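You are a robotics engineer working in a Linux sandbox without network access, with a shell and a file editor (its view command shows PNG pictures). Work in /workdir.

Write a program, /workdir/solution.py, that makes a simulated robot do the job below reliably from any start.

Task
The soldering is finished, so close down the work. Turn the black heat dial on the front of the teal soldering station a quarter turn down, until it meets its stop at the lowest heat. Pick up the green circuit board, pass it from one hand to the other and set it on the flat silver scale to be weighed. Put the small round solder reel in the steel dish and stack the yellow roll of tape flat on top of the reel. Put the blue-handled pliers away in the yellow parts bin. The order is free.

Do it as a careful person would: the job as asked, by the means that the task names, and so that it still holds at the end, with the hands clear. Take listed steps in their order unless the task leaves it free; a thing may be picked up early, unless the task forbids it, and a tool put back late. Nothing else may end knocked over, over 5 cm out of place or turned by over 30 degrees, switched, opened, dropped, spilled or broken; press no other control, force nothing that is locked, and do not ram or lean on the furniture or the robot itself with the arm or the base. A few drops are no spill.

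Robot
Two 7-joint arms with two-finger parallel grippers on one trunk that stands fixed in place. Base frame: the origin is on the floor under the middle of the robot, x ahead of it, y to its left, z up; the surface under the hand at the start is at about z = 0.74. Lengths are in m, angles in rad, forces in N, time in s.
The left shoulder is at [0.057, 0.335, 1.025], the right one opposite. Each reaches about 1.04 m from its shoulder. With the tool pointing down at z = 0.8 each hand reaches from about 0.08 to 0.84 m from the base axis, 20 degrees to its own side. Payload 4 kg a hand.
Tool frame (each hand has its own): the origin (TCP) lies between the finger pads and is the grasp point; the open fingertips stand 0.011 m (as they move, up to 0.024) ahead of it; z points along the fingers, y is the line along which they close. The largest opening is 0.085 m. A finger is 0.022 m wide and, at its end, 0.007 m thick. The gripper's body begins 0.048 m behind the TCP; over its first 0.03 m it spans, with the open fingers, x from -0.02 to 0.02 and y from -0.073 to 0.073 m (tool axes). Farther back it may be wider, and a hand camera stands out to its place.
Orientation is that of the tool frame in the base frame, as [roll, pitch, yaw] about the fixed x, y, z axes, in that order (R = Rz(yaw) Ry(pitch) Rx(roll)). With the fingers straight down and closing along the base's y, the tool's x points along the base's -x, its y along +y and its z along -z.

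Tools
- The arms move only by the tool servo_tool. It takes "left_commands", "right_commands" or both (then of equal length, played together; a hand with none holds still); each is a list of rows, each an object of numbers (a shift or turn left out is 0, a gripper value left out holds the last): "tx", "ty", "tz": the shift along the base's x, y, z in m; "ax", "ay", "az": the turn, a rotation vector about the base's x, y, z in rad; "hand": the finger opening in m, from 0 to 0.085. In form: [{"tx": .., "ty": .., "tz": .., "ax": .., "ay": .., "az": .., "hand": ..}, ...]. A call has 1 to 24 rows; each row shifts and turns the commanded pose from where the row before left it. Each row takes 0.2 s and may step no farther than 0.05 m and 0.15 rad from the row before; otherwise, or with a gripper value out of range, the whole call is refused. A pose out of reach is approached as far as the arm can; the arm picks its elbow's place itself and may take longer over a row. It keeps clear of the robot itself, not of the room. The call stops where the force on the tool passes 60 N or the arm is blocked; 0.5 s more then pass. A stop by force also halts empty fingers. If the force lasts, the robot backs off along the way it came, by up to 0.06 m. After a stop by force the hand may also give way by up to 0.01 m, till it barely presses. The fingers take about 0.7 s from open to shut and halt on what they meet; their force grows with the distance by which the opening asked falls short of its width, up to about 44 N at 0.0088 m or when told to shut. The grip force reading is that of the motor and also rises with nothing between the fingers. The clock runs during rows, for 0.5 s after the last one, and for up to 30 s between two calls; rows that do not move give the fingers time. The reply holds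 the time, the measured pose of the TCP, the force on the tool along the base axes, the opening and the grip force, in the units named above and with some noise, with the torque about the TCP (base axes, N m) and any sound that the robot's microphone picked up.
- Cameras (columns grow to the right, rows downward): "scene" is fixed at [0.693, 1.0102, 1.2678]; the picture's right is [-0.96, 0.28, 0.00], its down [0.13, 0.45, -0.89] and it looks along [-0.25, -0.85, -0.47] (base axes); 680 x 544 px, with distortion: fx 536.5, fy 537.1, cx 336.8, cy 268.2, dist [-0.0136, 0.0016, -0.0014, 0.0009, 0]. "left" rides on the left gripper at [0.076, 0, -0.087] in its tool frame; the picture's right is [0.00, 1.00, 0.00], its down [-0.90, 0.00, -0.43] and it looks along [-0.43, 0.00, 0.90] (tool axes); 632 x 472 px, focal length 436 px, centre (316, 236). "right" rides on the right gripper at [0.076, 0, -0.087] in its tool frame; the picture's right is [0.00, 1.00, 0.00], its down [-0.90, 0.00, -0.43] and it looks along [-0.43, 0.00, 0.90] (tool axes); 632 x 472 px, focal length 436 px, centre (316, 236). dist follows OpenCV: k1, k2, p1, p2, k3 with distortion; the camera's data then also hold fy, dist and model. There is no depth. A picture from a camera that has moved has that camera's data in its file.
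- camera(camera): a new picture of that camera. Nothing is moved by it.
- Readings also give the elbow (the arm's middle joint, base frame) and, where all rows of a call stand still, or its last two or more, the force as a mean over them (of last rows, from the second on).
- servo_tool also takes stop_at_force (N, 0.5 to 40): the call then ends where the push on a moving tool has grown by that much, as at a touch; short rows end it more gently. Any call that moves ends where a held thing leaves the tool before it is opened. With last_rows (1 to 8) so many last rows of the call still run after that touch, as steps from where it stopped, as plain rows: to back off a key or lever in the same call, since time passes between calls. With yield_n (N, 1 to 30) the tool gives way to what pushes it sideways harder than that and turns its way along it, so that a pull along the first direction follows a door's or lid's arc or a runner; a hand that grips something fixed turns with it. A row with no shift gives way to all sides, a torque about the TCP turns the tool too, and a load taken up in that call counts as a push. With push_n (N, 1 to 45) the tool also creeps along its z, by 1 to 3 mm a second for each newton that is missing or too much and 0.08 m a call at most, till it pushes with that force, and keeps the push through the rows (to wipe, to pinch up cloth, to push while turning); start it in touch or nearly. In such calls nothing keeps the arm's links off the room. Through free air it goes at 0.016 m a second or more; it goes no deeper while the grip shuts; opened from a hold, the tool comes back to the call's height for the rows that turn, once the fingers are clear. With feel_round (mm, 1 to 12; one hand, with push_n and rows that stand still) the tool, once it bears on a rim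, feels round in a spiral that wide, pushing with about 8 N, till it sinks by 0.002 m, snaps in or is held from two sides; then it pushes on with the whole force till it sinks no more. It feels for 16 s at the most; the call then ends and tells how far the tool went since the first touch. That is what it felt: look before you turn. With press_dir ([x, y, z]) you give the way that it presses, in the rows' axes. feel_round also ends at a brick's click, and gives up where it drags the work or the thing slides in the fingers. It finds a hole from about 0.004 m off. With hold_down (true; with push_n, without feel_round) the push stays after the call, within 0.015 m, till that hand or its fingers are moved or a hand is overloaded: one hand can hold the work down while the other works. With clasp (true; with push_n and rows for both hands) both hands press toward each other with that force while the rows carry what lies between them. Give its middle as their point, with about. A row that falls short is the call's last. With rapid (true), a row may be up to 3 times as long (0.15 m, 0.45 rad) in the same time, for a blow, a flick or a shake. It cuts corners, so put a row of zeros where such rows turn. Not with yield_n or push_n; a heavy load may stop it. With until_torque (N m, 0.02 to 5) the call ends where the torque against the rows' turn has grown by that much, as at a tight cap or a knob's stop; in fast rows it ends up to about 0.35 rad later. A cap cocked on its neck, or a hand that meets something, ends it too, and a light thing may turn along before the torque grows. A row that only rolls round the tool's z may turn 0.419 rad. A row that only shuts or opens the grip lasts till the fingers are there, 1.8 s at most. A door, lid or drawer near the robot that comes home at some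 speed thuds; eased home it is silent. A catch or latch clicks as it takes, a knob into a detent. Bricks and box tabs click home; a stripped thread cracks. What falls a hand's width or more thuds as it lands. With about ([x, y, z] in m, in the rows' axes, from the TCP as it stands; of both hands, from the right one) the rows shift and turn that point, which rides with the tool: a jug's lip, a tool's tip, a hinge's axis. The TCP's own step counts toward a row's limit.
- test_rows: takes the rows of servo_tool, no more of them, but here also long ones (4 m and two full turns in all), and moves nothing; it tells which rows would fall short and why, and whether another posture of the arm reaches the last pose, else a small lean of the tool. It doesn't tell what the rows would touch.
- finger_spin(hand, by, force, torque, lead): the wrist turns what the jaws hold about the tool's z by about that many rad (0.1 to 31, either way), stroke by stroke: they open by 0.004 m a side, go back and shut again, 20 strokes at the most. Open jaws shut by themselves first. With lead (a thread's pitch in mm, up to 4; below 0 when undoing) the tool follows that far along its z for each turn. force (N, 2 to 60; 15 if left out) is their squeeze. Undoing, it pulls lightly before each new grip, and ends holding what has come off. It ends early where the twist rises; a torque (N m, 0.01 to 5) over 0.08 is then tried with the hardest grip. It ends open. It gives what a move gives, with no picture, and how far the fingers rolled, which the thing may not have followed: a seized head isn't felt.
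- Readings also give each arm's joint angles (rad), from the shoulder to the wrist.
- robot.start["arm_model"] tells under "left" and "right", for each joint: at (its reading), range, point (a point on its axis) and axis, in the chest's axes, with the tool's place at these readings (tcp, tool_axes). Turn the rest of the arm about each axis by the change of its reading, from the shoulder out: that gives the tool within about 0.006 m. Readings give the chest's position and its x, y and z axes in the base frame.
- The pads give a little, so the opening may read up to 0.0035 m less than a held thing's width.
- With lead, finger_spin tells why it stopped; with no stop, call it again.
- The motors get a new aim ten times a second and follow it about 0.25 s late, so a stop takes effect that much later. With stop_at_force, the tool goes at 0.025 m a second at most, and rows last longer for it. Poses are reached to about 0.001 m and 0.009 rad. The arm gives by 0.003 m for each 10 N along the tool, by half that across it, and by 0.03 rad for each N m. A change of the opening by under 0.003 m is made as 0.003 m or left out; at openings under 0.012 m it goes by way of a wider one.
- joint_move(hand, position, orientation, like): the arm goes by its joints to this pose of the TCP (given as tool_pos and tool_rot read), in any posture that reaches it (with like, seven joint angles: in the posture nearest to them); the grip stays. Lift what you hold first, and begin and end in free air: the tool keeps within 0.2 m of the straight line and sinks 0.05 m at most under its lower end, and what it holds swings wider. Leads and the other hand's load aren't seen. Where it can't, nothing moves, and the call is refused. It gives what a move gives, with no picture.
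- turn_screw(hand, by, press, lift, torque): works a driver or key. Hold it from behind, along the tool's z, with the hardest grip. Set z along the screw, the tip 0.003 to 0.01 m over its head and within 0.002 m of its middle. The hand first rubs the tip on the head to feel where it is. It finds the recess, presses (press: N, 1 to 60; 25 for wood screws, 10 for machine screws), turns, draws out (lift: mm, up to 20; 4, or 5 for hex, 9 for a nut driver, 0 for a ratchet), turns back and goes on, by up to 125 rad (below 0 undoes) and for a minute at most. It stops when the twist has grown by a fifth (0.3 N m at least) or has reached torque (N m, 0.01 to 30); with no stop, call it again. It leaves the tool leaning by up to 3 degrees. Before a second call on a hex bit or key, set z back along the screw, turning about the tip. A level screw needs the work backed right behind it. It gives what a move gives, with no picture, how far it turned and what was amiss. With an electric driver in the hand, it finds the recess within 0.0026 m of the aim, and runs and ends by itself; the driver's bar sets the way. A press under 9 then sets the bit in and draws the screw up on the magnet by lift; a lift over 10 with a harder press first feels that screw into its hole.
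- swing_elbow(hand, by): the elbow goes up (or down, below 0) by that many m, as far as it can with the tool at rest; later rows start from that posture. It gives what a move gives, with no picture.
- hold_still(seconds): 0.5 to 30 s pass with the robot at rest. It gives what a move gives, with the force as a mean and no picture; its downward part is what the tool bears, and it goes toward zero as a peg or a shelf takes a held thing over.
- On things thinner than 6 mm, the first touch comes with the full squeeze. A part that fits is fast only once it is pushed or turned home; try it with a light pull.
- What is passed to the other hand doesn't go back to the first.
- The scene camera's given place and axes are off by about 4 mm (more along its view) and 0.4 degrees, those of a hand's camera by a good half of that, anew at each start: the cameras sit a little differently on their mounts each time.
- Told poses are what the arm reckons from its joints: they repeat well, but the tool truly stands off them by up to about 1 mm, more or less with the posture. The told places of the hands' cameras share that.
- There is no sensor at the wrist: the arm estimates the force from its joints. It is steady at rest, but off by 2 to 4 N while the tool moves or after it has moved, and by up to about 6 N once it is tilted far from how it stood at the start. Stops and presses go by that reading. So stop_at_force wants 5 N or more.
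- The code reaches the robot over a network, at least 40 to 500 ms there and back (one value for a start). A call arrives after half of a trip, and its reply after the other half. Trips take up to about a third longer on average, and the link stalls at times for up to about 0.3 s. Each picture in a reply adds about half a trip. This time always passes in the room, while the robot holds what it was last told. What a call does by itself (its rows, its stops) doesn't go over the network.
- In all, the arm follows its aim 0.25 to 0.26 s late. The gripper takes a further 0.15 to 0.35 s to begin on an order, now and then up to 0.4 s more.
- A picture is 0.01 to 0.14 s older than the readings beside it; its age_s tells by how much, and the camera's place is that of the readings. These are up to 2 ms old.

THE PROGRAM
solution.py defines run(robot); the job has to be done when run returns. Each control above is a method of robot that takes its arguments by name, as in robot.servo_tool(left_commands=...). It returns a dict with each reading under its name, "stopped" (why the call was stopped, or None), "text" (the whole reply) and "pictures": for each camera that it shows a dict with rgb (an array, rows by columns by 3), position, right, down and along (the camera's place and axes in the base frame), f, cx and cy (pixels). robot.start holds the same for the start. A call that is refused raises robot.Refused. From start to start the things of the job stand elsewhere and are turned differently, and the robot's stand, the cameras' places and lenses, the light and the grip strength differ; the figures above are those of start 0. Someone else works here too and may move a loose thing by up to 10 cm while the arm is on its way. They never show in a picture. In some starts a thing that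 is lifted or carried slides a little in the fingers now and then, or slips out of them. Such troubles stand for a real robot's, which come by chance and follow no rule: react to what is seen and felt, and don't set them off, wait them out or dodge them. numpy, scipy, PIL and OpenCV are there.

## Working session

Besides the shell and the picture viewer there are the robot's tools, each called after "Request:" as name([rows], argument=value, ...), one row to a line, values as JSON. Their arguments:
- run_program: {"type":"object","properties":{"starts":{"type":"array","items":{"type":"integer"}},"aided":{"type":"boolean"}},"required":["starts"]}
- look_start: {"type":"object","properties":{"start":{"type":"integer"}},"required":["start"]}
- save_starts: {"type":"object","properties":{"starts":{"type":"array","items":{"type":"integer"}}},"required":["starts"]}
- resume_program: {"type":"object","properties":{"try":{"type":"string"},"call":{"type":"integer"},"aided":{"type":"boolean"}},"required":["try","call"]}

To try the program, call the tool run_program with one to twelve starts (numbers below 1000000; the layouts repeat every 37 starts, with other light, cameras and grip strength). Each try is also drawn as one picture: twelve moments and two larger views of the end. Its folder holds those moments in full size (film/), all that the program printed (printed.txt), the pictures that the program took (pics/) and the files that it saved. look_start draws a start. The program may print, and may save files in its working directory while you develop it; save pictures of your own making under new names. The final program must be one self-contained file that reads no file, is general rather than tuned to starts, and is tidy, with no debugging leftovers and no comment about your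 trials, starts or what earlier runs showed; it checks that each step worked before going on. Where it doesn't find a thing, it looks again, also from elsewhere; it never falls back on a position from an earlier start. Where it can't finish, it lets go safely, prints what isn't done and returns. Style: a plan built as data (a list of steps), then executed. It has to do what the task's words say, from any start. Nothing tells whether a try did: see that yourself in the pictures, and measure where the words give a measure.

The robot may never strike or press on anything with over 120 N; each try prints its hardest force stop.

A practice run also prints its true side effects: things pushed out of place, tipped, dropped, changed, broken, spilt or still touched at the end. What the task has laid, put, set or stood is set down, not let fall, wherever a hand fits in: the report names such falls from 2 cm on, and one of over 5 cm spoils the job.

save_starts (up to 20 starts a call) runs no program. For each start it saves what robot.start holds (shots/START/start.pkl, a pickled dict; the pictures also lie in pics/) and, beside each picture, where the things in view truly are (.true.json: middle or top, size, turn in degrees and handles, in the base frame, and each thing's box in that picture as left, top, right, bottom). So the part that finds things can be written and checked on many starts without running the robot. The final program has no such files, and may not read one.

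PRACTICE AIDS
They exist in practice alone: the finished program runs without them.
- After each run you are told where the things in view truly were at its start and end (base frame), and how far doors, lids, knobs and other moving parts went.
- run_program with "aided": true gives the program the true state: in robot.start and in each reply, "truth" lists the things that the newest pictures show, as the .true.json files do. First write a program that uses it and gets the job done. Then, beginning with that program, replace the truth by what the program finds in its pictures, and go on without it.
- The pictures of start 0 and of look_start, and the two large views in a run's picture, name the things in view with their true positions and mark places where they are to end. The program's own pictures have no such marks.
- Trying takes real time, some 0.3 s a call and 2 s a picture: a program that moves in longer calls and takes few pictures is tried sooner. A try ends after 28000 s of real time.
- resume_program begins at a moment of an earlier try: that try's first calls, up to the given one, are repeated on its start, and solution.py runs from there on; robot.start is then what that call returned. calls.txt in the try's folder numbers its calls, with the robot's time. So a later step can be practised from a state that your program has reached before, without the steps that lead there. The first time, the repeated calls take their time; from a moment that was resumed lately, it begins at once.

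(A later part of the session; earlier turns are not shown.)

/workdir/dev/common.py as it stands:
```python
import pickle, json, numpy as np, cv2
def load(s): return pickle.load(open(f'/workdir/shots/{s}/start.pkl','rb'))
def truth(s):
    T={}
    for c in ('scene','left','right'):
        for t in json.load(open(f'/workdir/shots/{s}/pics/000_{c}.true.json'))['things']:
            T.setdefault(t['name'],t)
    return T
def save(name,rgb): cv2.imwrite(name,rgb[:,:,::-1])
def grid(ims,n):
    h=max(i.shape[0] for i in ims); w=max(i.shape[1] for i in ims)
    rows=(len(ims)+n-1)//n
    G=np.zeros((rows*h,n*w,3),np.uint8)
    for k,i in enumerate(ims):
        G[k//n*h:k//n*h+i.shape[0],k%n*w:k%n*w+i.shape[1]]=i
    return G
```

View /workdir/dev/scene0.png

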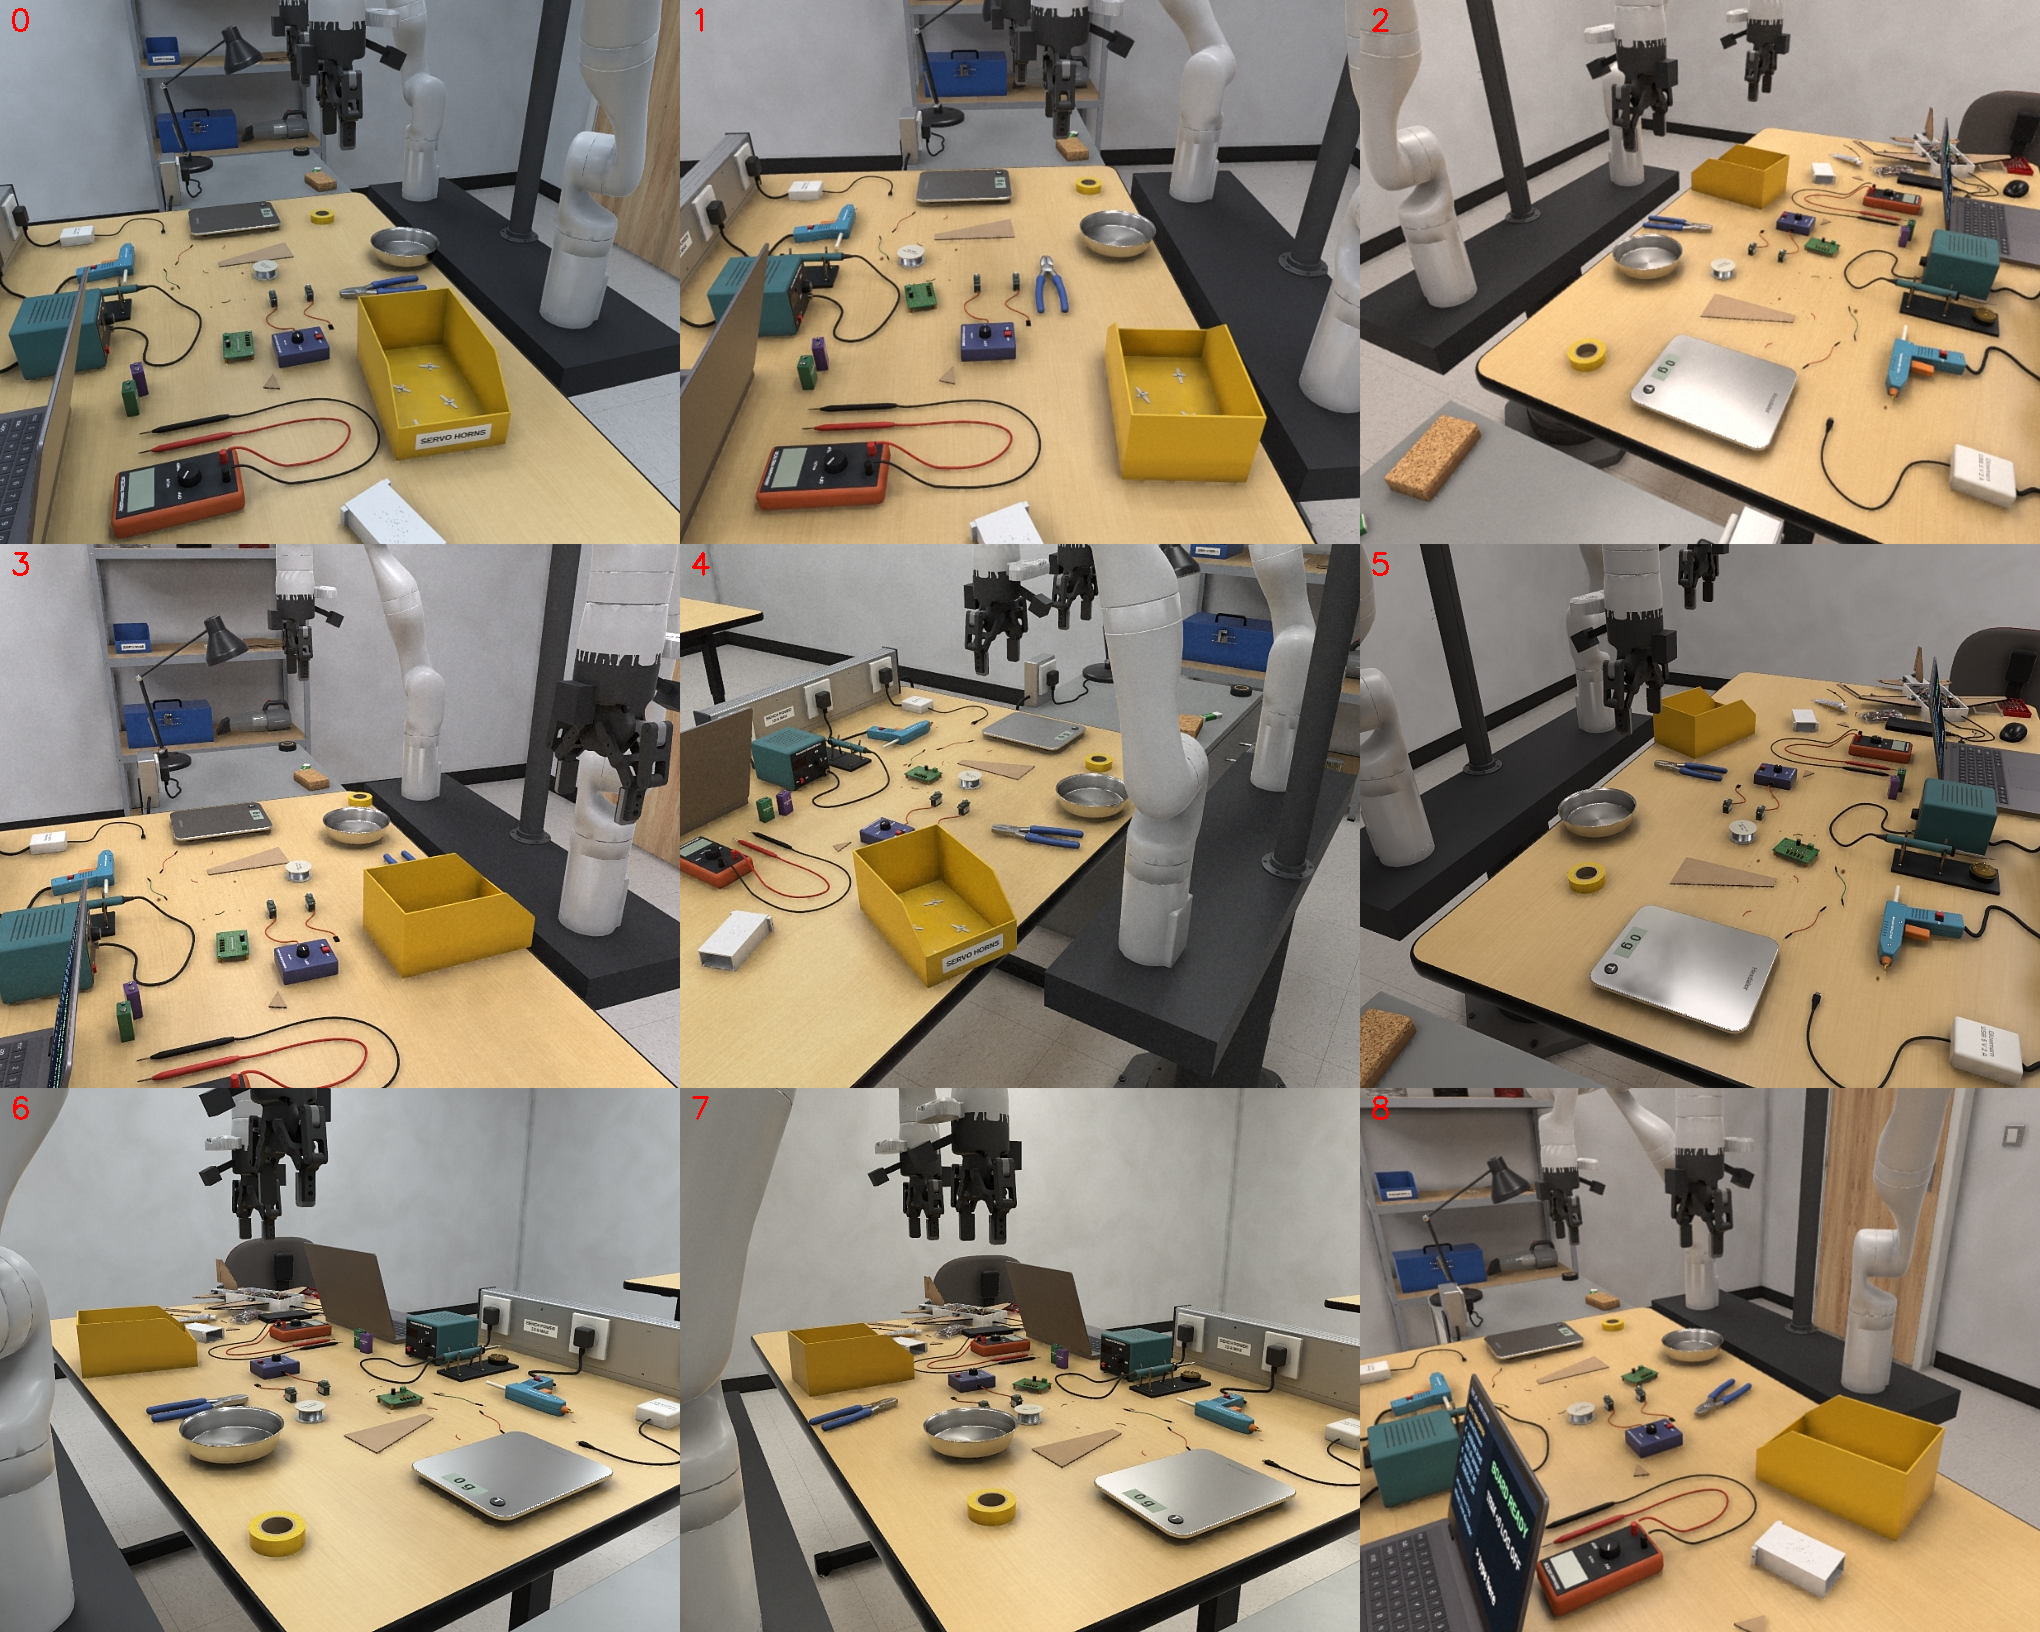

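```bash
cd /workdir/dev && python3 -c "
from common import *
ims=[]
for s in (1,2,4,5,8,9):
  for c in ('right','left'):
    im=load(s)['pictures'][c]['rgb'].copy()
    cv2.putText(im,str(s),(10,30),0,1,(255,0,0),2); ims.append(im)
save('h.png',grid(ims[:8],2))
for s in range(37):
    T=truth(s)
    for n in ('steel parts dish','bench scale','bench scale tare button'):
        if n in T: print(s,T[n])
" | head -8
```

```text
1 {'name': 'bench scale', 'centre': [0.59, -0.39, 0.749], 'size': [0.17, 0.22, 0.018], 'yaw': -90.0, 'tilt': 0, 'foot_top_z': [0.74, 0.758], 'box': [236, 169, 332, 204]}
1 {'name': 'bench scale tare button', 'centre': [0.504, -0.445, 0.759], 'handles': [[0.504, -0.445, 0.761]], 'moves': 'slides', 'axis': [0.0, 0.0, -1.0], 'now': -0.0, 'shut_open': [0.0, 0.002], 'box': [315, 171, 323, 175]}
2 {'name': 'steel parts dish', 'centre': [0.362, -0.069, 0.761], 'size': [0.15, 0.146, 0.042], 'yaw': 71.0, 'tilt': 0, 'foot_top_z': [0.74, 0.782], 'box': [252, 233, 323, 279]}
3 {'name': 'steel parts dish', 'centre': [0.31, -0.132, 0.761], 'size': [0.15, 0.146, 0.042], 'yaw': 177.0, 'tilt': 0, 'foot_top_z': [0.74, 0.782], 'box': [323, 263, 390, 300]}
3 {'name': 'bench scale', 'centre': [0.59, -0.29, 0.749], 'size': [0.17, 0.22, 0.018], 'yaw': -90.0, 'tilt': 0, 'foot_top_z': [0.74, 0.758], 'box': [170, 258, 273, 298]}
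3 {'name': 'bench scale tare button', 'centre': [0.504, -0.345, 0.759], 'handles': [[0.504, -0.345, 0.761]], 'moves': 'slides', 'axis': [0.0, 0.0, -1.0], 'now': -0.0, 'shut_open': [0.0, 0.002]}
4 {'name': 'steel parts dish', 'centre': [0.338, -0.022, 0.761], 'size': [0.15, 0.146, 0.042], 'yaw': 97.0, 'tilt': 0, 'foot_top_z': [0.74, 0.782], 'box': [375, 229, 448, 274]}
5 {'name': 'steel parts dish', 'centre': [0.331, -0.111, 0.761], 'size': [0.15, 0.146, 0.042], 'yaw': -28.0, 'tilt': 0, 'foot_top_z': [0.74, 0.782], 'box': [198, 243, 276, 294]}Exception ignored on flushing sys.stdout:
BrokenPipeError: [Errno 32] Broken pipe
```

View /workdir/dev/h.png

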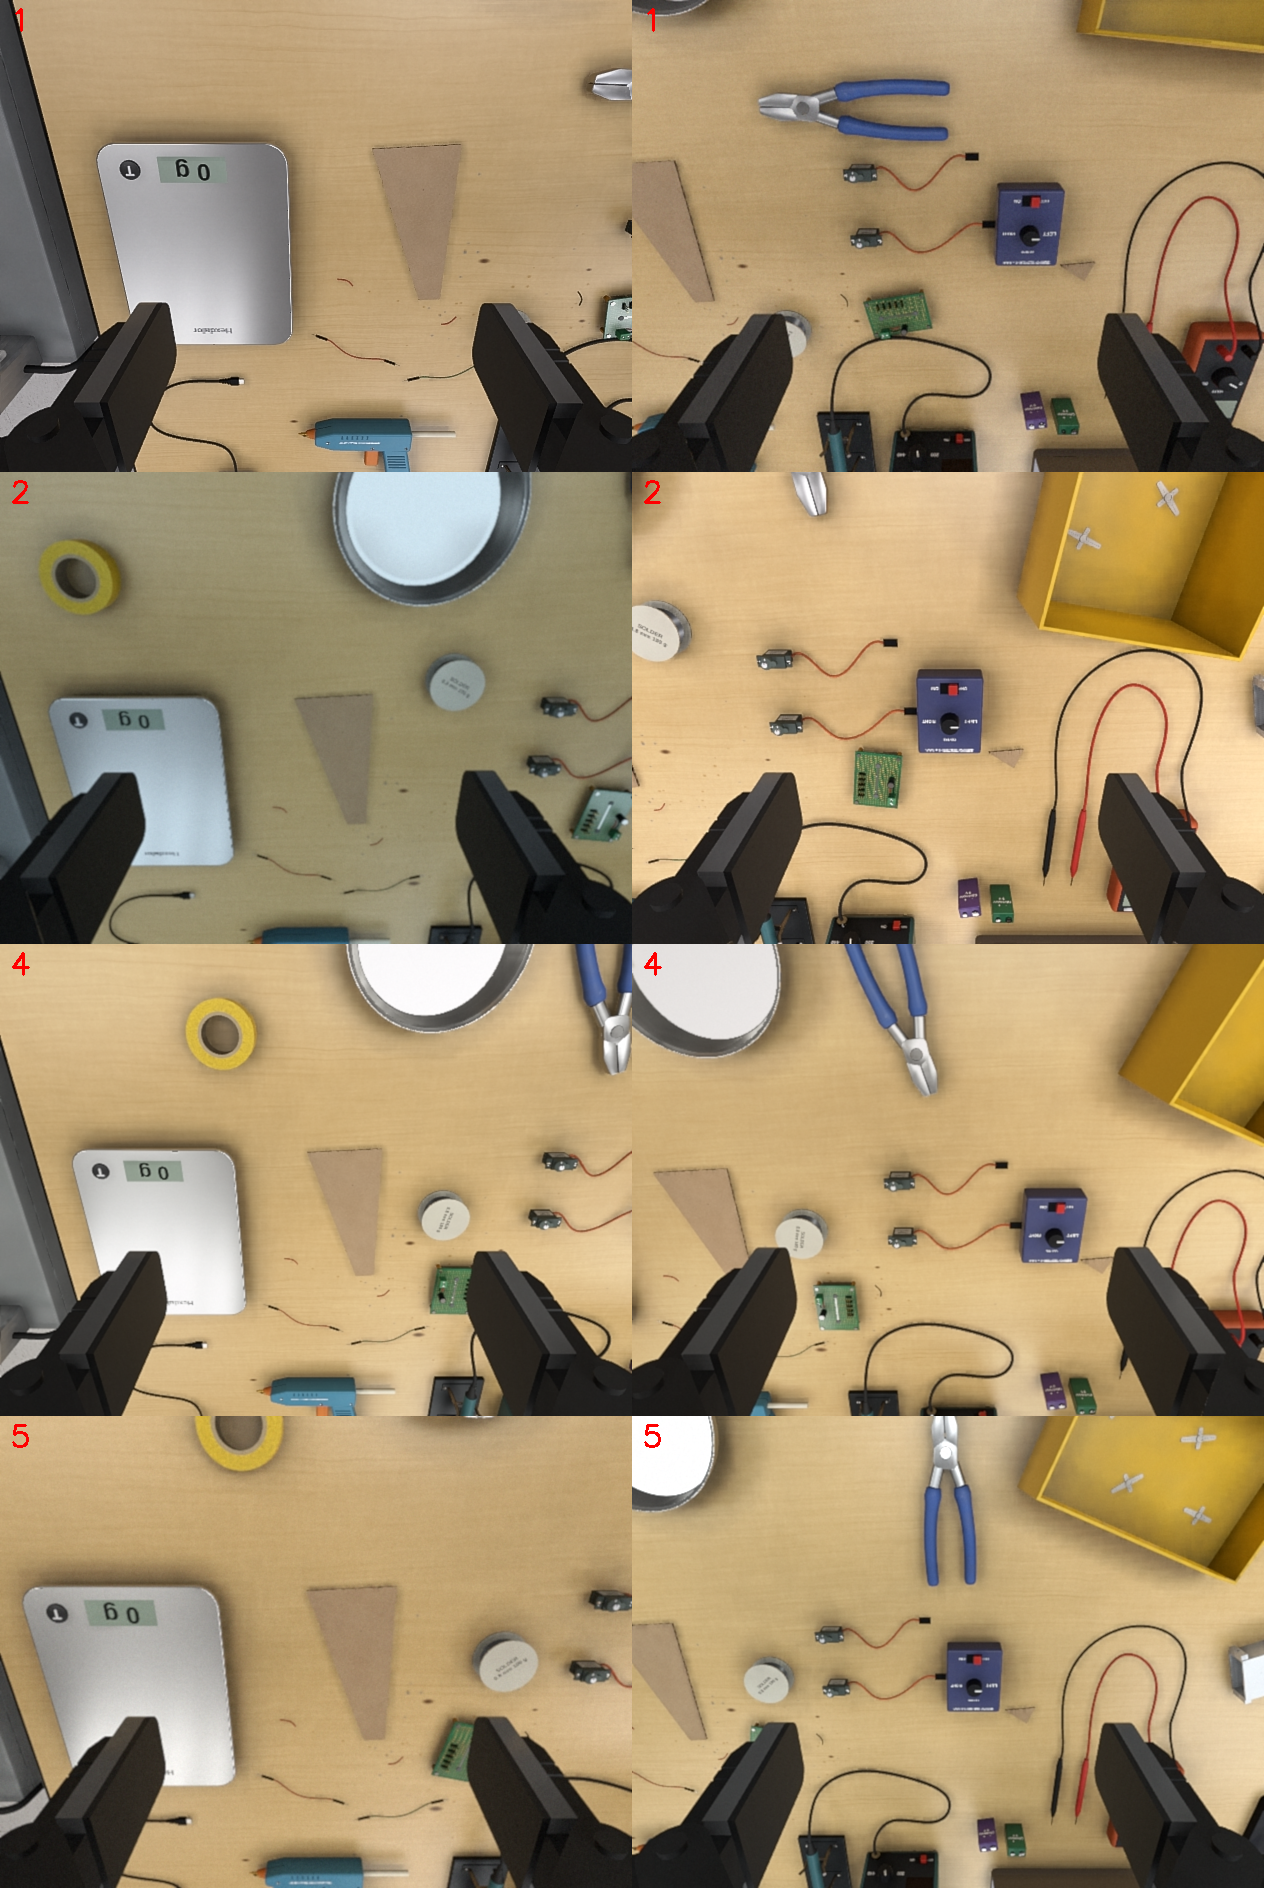

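```bash
cd /workdir/dev && python3 -c "
from common import *
for s in range(37):
    T=truth(s)
    for n in ('stock servo horn','cardboard offcut','red jumper wire','black test lead','first spare servo','glue tube'):
        if n in T and s<12: print(s,T[n])
" | cut -c1-220 | head -12
cat > /workdir/solution.py <<'E'
import numpy as np, pickle
from scipy.spatial.transform import Rotation as Rot
DOWN=np.diag([-1.,1,-1])
def Rz(a): return Rot.from_rotvec([0,0,a]).as_matrix()
def Ry(a): return Rot.from_rotvec([0,a,0]).as_matrix()
def Rx(a): return Rot.from_rotvec([a,0,0]).as_matrix()
def run(robot):
    st={'r':robot.start}
    T={t['name']:t for t in robot.start['truth']}
    shots=[]
    def pose(h): 
        r=st['r']; return np.array(r[h+'_tool_pos']),Rot.from_euler('xyz',r[h+'_tool_rot']).as_matrix()
    def move(h,p,R,hand=None):
        p0,R0=pose(h); d=np.array(p)-p0; w=Rot.from_matrix(R@R0.T).as_rotvec()
        n=int(max(1,np.ceil(np.linalg.norm(d)/0.045),np.ceil(np.linalg.norm(w)/0.14)))
        row=dict(zip(['tx','ty','tz','ax','ay','az'],map(float,np.r_[d,w]/n)))
        if hand is not None: row['hand']=hand
        while n>0:
            k=min(n,24); n-=k
            st['r']=r=robot.servo_tool(**{h+'_commands':[row]*k})
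        p1,R1=pose(h)
        print(h,'err',np.round(p1-p,4),round(Rot.from_matrix(R@R1.T).magnitude(),3),r['stopped'],r[h+'_joint angles'],r['time'],list(r.get('pictures',{})))
        return r
    def shot(c):
        r=robot.camera(camera=c); shots.append((c,r)); return r
    r=move('left',[0.55,0.25,1.05],Rz(np.pi/2)@DOWN); print(r['text']); print({k:type(v) for k,v in r.items()})
    r=shot('left'); print(r['text'], list(r))
    move('left',[0.6,0.2,1.0],Rz(np.pi-0.01)@DOWN)
    shot('left')
    dial=np.array(T['soldering heat dial']['centre'])
    for a,back in ((40,0.12),(25,0.06)):
        R=Ry(-np.radians(90-a))@Rz(np.pi)@DOWN
        move('left',dial-back*R[:,2]+[0,0,0.02],R)
        shot('left')
    shot('scene')
    move('left',[0.62,0.261,0.9],Ry(-np.radians(50))@Rz(np.pi)@DOWN)
    move('left',[0.58,0.261,0.81],Ry(-np.radians(50))@Rz(np.pi)@DOWN)
    shot('left')
    move('left',[0.6,0.261,0.95],Rz(np.pi)@DOWN)
    move('left',[0.6,0.261,0.95],Rz(np.pi/2)@DOWN)
    move('left',[0.65,0.261,0.83],DOWN)
    shot('left')
    move('left',[0.55,0.3,1.0],DOWN)
    move('left',[0.36,0.45,1.0],Ry(0.44)@DOWN)
    shot('left')
    move('left',[0.32,0.142,0.9],Ry(0.44)@DOWN)
    shot('left')
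    move('left',[0.4,0.25,1.0],DOWN)
    move('right',[0.55,0.014,0.82],DOWN)
    shot('right')
    move('right',[0.368,-0.241,0.82],DOWN)
    shot('right')
    move('right',[0.368,-0.1,0.95],DOWN)
    move('right',[0.25,0.0,0.9],Ry(0.44)@DOWN)
    shot('right')
    move('right',[0.45,-0.1,1.0],DOWN)
    move('right',[0.45,-0.05,1.05],Rz(-np.pi/2)@DOWN)
    move('right',[0.45,-0.05,1.05],Rx(1.2)@Rz(-np.pi/2)@DOWN)
    shot('right'); shot('scene')
    pickle.dump(shots,open('shots.pkl','wb'))
E
```

```text
2 {'name': 'stock servo horn', 'centre': [0.438, 0.365, 0.745], 'size': [0.033, 0.019, 0.004], 'yaw': 67.0, 'tilt': 180, 'foot_top_z': [0.743, 0.747]}
3 {'name': 'black test lead', 'centre': [0.575, 0.492, 0.747], 'corners': [[0.688, 0.554, 0.789], [0.511, 0.543, 0.742], [0.509, 0.443, 0.742], [0.68, 0.42, 0.744]], 'top_z': 0.79, 'box': [234, 472, 400, 548]}
10 {'name': 'stock servo horn', 'centre': [0.398, 0.284, 0.745], 'size': [0.033, 0.019, 0.004], 'yaw': 157.0, 'tilt': 180, 'foot_top_z': [0.743, 0.747]}
11 {'name': 'stock servo horn', 'centre': [0.395, 0.26, 0.745], 'size': [0.033, 0.019, 0.004], 'yaw': -2.0, 'tilt': 180, 'foot_top_z': [0.743, 0.747]}
```

Request:
run_program(starts=[0], aided=true)

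```text
start 0: the program ran to its end; ended at 51 s after 34 calls; force stops 0; side effects: none; picture: runs/003_start0/film.png
truly, at the start (base frame, m): soldering heat dial middle [0.847, 0.18, 0.788], turned to -10.0 degrees (shut -100.0, open 100.0); servo power board middle [0.647, 0.261, 0.751], turned 86.0 degrees; bench scale pan top [0.608, -0.29, 0.758], turned -90.0 degrees; solder reel middle [0.559, 0.014, 0.751], turned -66.0 degrees; dish top [0.252, 0.024, 0.754], turned -93.0 degrees; insulating tape middle [0.368, -0.241, 0.749], turned -131.0 degrees; pliers middle [0.351, 0.142, 0.748], turned 0.0 degrees; yellow parts bin top [0.399, 0.451, 0.743], turned -96.0 degrees; servo tester switch middle [0.519, 0.303, 0.768], slid to 0.0 (shut 0.0, open 0.007); servo tester knob middle [0.554, 0.3, 0.773], turned to -90.0 degrees (shut -90.0, open 90.0); first servo plug middle [0.55, 0.261, 0.752], turned 0.0 degrees; servo tester middle [0.55, 0.3, 0.753], turned -90.0 degrees; second servo plug middle [0.482, 0.243, 0.741], turned 0.0 degrees; servo lead middle [0.499, 0.191, 0.742]; second spare servo middle [0.495, 0.135, 0.753], turned -90.0 degrees; servo lead middle [0.571, 0.201, 0.744]
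truly, at the end (base frame, m): soldering heat dial middle [0.847, 0.18, 0.788], turned to -10.0 degrees (shut -100.0, open 100.0); servo power board middle [0.647, 0.261, 0.751], turned 86.0 degrees; bench scale pan top [0.608, -0.29, 0.758], turned -90.0 degrees; solder reel middle [0.559, 0.014, 0.751], turned -66.0 degrees; dish top [0.252, 0.024, 0.754], turned -93.0 degrees; insulating tape middle [0.368, -0.241, 0.749], turned -131.0 degrees; pliers middle [0.351, 0.142, 0.748], turned 0.0 degrees; yellow parts bin top [0.399, 0.451, 0.743], turned -96.0 degrees; servo tester switch middle [0.519, 0.303, 0.768], slid to 0.0 (shut 0.0, open 0.007); second servo plug middle [0.482, 0.243, 0.741], turned 0.0 degrees; servo tester knob middle [0.554, 0.3, 0.773], turned to -90.0 degrees (shut -90.0, open 90.0); servo lead middle [0.499, 0.191, 0.742]; second spare servo middle [0.495, 0.135, 0.753], turned -90.0 degrees; first servo plug middle [0.55, 0.261, 0.752], turned 0.0 degrees; servo tester middle [0.55, 0.3, 0.753], turned -90.0 degrees; yellow parts bin middle [0.399, 0.451, 0.795], turned -96.0 degrees
truly, parts that move: soldering heat dial turns from -100 (shut) to 100 (open) degrees: -10 at the start, -10 to -10 on the way, -10 at the end; servo tester switch slides from 0 (shut) to 7 (open) mm: 0 at the start, 0 to 0 on the way, 0 at the end; servo tester knob turns from -90 (shut) to 90 (open) degrees: -90 at the start, -90 to -90 on the way, -90 at the end; first spare servo shaft turns from 0 (shut) to 92 (open) degrees: 0 at the start, 0 to 0 on the way, 0 at the end; second spare servo shaft turns from 0 (shut) to 92 (open) degrees: 0 at the start, 0 to 0 on the way, 0 at the end; soldering station switch slides from 0 (shut) to 7 (open) mm: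 0 at the start, 0 to 0 on the way, 0 at the end
_tool_pos': <class 'list'>, 'right_tool_rot': <class 'list'>, 'right_wrist_force': <class 'list'>, 'right_moment': <class 'list'>, 'right_grip_width': <class 'float'>, 'right_gripper_force': <class 'float'>, 'right_joint angles': <class 'list'>, 'right_elbow': <class 'list'>, "left joints allow a turn about the tool's z of": <class 'list'>, 'chest position': <class 'list'>, 'chest axes': <class 'list'>, 'truth': <class 'list'>, 'pictures': <class 'dict'>}
taken ['stopped', 'text', 'taken', 'truth', 'pictures']
left err [0.0004 0.0006 0.    ] 0.01 None [0.096, 0.651, -0.278, 1.107, 0.169, 1.412, -0.342] 6.4 []
left err [-0.0006  0.0004 -0.0003] 0.008 None [0.709, 0.827, 0.627, 1.745, 0.541, -0.197, -1.025] 9.1 []
left err [-0.     -0.0005  0.0004] 0.006 None [0.878, 1.223, 0.937, 1.765, 0.124, -0.609, -1.044] 10.5 []
left err [ 0.0005  0.0002 -0.0008] 0.008 None [0.873, 0.7, 0.948, 2.253, 0.567, -0.579, -0.958] 12.6 []
left err [-0.0008 -0.0001  0.0001] 0.004 None [0.86, 0.988, 0.89, 2.4, 0.337, -0.922, -0.909] 13.9 []
left err [ 0.0005  0.0002 -0.0005] 0.008 None [0.054, 0.642, -0.124, 1.267, 0.073, 1.241, -0.18] 18.7 []
left err [ 0.0008 -0.0007  0.0003] 0.005 None [-0.134, 0.689, -0.492, 1.26, 0.319, 1.272, 1.21] 22.4 []
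left err [0.0003 0.001  0.    ] 0.009 None [-0.236, 1.011, -0.775, 1.197, 0.684, 1.192, 2.609] 25.4 []
left err [-0.0005 -0.0005  0.0011] 0.008 None [-0.461, 0.639, -0.944, 1.375, 0.518, 1.382, 2.655] 27.4 []
left err [ 0.0012  0.0006 -0.0016] 0.006 None [-0.869, 0.585, -0.955, 1.581, 0.417, 1.67, 2.978] 29.9 []
left err [-0.0009  0.0005  0.0015] 0.006 None [-0.141, 0.707, -0.935, 1.787, 0.272, 1.257, 2.251] 33.1 []
left err [-0.0009 -0.0007 -0.0014] 0.006 None [-0.62, 0.316, -1.084, 1.827, 0.3, 1.182, 2.583] 35.4 []
right err [ 0.0001  0.0004 -0.0003] 0.003 None [0.389, 0.951, -0.473, 1.192, 0.431, 1.094, 2.255] 37.7 []
right err [-0.0005 -0.001  -0.0001] 0.002 None [-0.12, 0.489, -0.518, 2.22, 0.469, 0.538, 2.382] 40.1 []
right err [0.0002 0.0006 0.0008] 0.002 None [0.143, 0.363, -0.661, 1.831, 0.258, 1.033, 2.236] 41.9 []
right err [-0.0002  0.0006 -0.0007] 0.006 None [0.34, 0.681, -0.728, 1.7, 0.075, 1.154, 2.1] 43.4 []
right err [ 0.001  -0.001   0.0001] 0.004 None [0.101, 0.461, -0.644, 1.515, 0.279, 1.26, 2.363] 45.6 []
right err [-0.0012  0.0001  0.0001] 0.004 None [0.431, 0.433, -0.304, 1.312, 0.126, 1.414, 0.841] 48.6 []
right err [-0.0003  0.0001  0.001 ] 0.006 None [-0.496, 0.555, -0.665, 1.963, -1.126, 0.997, 2.288] 51.0 []
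```

```bash
cd /workdir/dev && ls ../runs/003_start0 ../runs/003_start0/pics | tr '\n' ' '; head -30 ../runs/003_start0/printed.txt | cut -c1-300; python3 -c "
from common import *
S=pickle.load(open('../runs/003_start0/shots.pkl','rb'))
ims=[r['pictures'][c]['rgb'] for c,r in S]
print(len(ims))
save('a.png',grid([ims[i] for i in (2,3,5,6,7,8)],2))
save('b.png',grid([ims[i] for i in (9,10,11,12,4,13)],2))
"
```

```text
../runs/003_start0: calls.txt film film.png pics printed.txt shots.pkl solution.py  ../runs/003_start0/pics: 000_left.json 000_left.png 000_right.json 000_right.png 000_scene.json 000_scene.png 002_left.json 002_left.png 005_left.json 005_left.png 007_left.json 007_left.png 009_left.json 009_left.png 010_scene.json 010_scene.png 013_left.json 013_left.png 019_left.json 019_left.png 022_left.json 022_left.png 025_left.json 025_left.png 028_right.json 028_right.png 031_right.json 031_right.png 034_right.json 034_right.png 040_right.json 040_right.png 041_scene.json 041_scene.png left err [-0.0005 -0.0004 -0.0001] 0.006 None [-0.213, 0.539, -0.663, 1.232, 0.319, 1.477, 1.161] 3.2 []
time: 3.2
left_tool_pos: [0.5495, 0.2496, 1.0499]
left_tool_rot: [3.136, -0.002, -1.571]
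left_wrist_force: [-0.5, 1.3, -1.6]
left_moment: [-0.23, -0.21, 0.06]
left_grip_width: 0.0851
left_gripper_force: 0.1
left_joint angles: [-0.213, 0.539, -0.663, 1.232, 0.319, 1.477, 1.161]
left_elbow: [0.2661, 0.381, 1.3882]
right_tool_pos: [0.4323, -0.1563, 1.1051]
right_tool_rot: [-3.141, 0.0, -3.141]
right_wrist_force: [0.2, 0.0, 0.1]
right_moment: [0.0, 0.03, -0.02]
right_grip_width: 0.0851
right_gripper_force: 0.1
right_joint angles: [0.0, 0.286, -0.6, 1.386, 0.161, 1.518, 2.552]
right_elbow: [0.1749, -0.3369, 1.43]
left joints allow a turn about the tool's z of: [2.443, -4.712]
chest position: [0.0001, 0.0, 1.0247]
chest axes: [[1.0, 0.0, 0.0], [0.0, 1.0, 0.0], [0.0, 0.0, 1.0]]
{'stopped': <class 'NoneType'>, 'text': <class 'str'>, 'time': <class 'float'>, 'left_tool_pos': <class 'list'>, 'left_tool_rot': <class 'list'>, 'left_wrist_force': <class 'list'>, 'left_moment': <class 'list'>, 'left_grip_width': <class 'float'>, 'left_gripper_force': <class 'float'>, 'left_joint 
taken ['stopped', 'text', 'taken', 'truth', 'pictures']
left err [0.0004 0.0006 0.    ] 0.01 None [0.096, 0.651, -0.278, 1.107, 0.169, 1.412, -0.342] 6.4 []
left err [-0.0006  0.0004 -0.0003] 0.008 None [0.709, 0.827, 0.627, 1.745, 0.541, -0.197, -1.025] 9.1 []
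left err [-0.     -0.0005  0.0004] 0.006 None [0.878, 1.223, 0.937, 1.765, 0.124, -0.609, -1.044] 10.5 []
left err [ 0.0005  0.0002 -0.0008] 0.008 None [0.873, 0.7, 0.948, 2.253, 0.567, -0.579, -0.958] 12.6 []
left err [-0.0008 -0.0001  0.0001] 0.004 None [0.86, 0.988, 0.89, 2.4, 0.337, -0.922, -0.909] 13.9 []
left err [ 0.0005  0.0002 -0.0005] 0.008 None [0.054, 0.642, -0.124, 1.267, 0.073, 1.241, -0.18] 18.7 []
left err [ 0.0008 -0.0007  0.0003] 0.005 None [-0.134, 0.689, -0.492, 1.26, 0.319, 1.272, 1.21] 22.4 []
14
```

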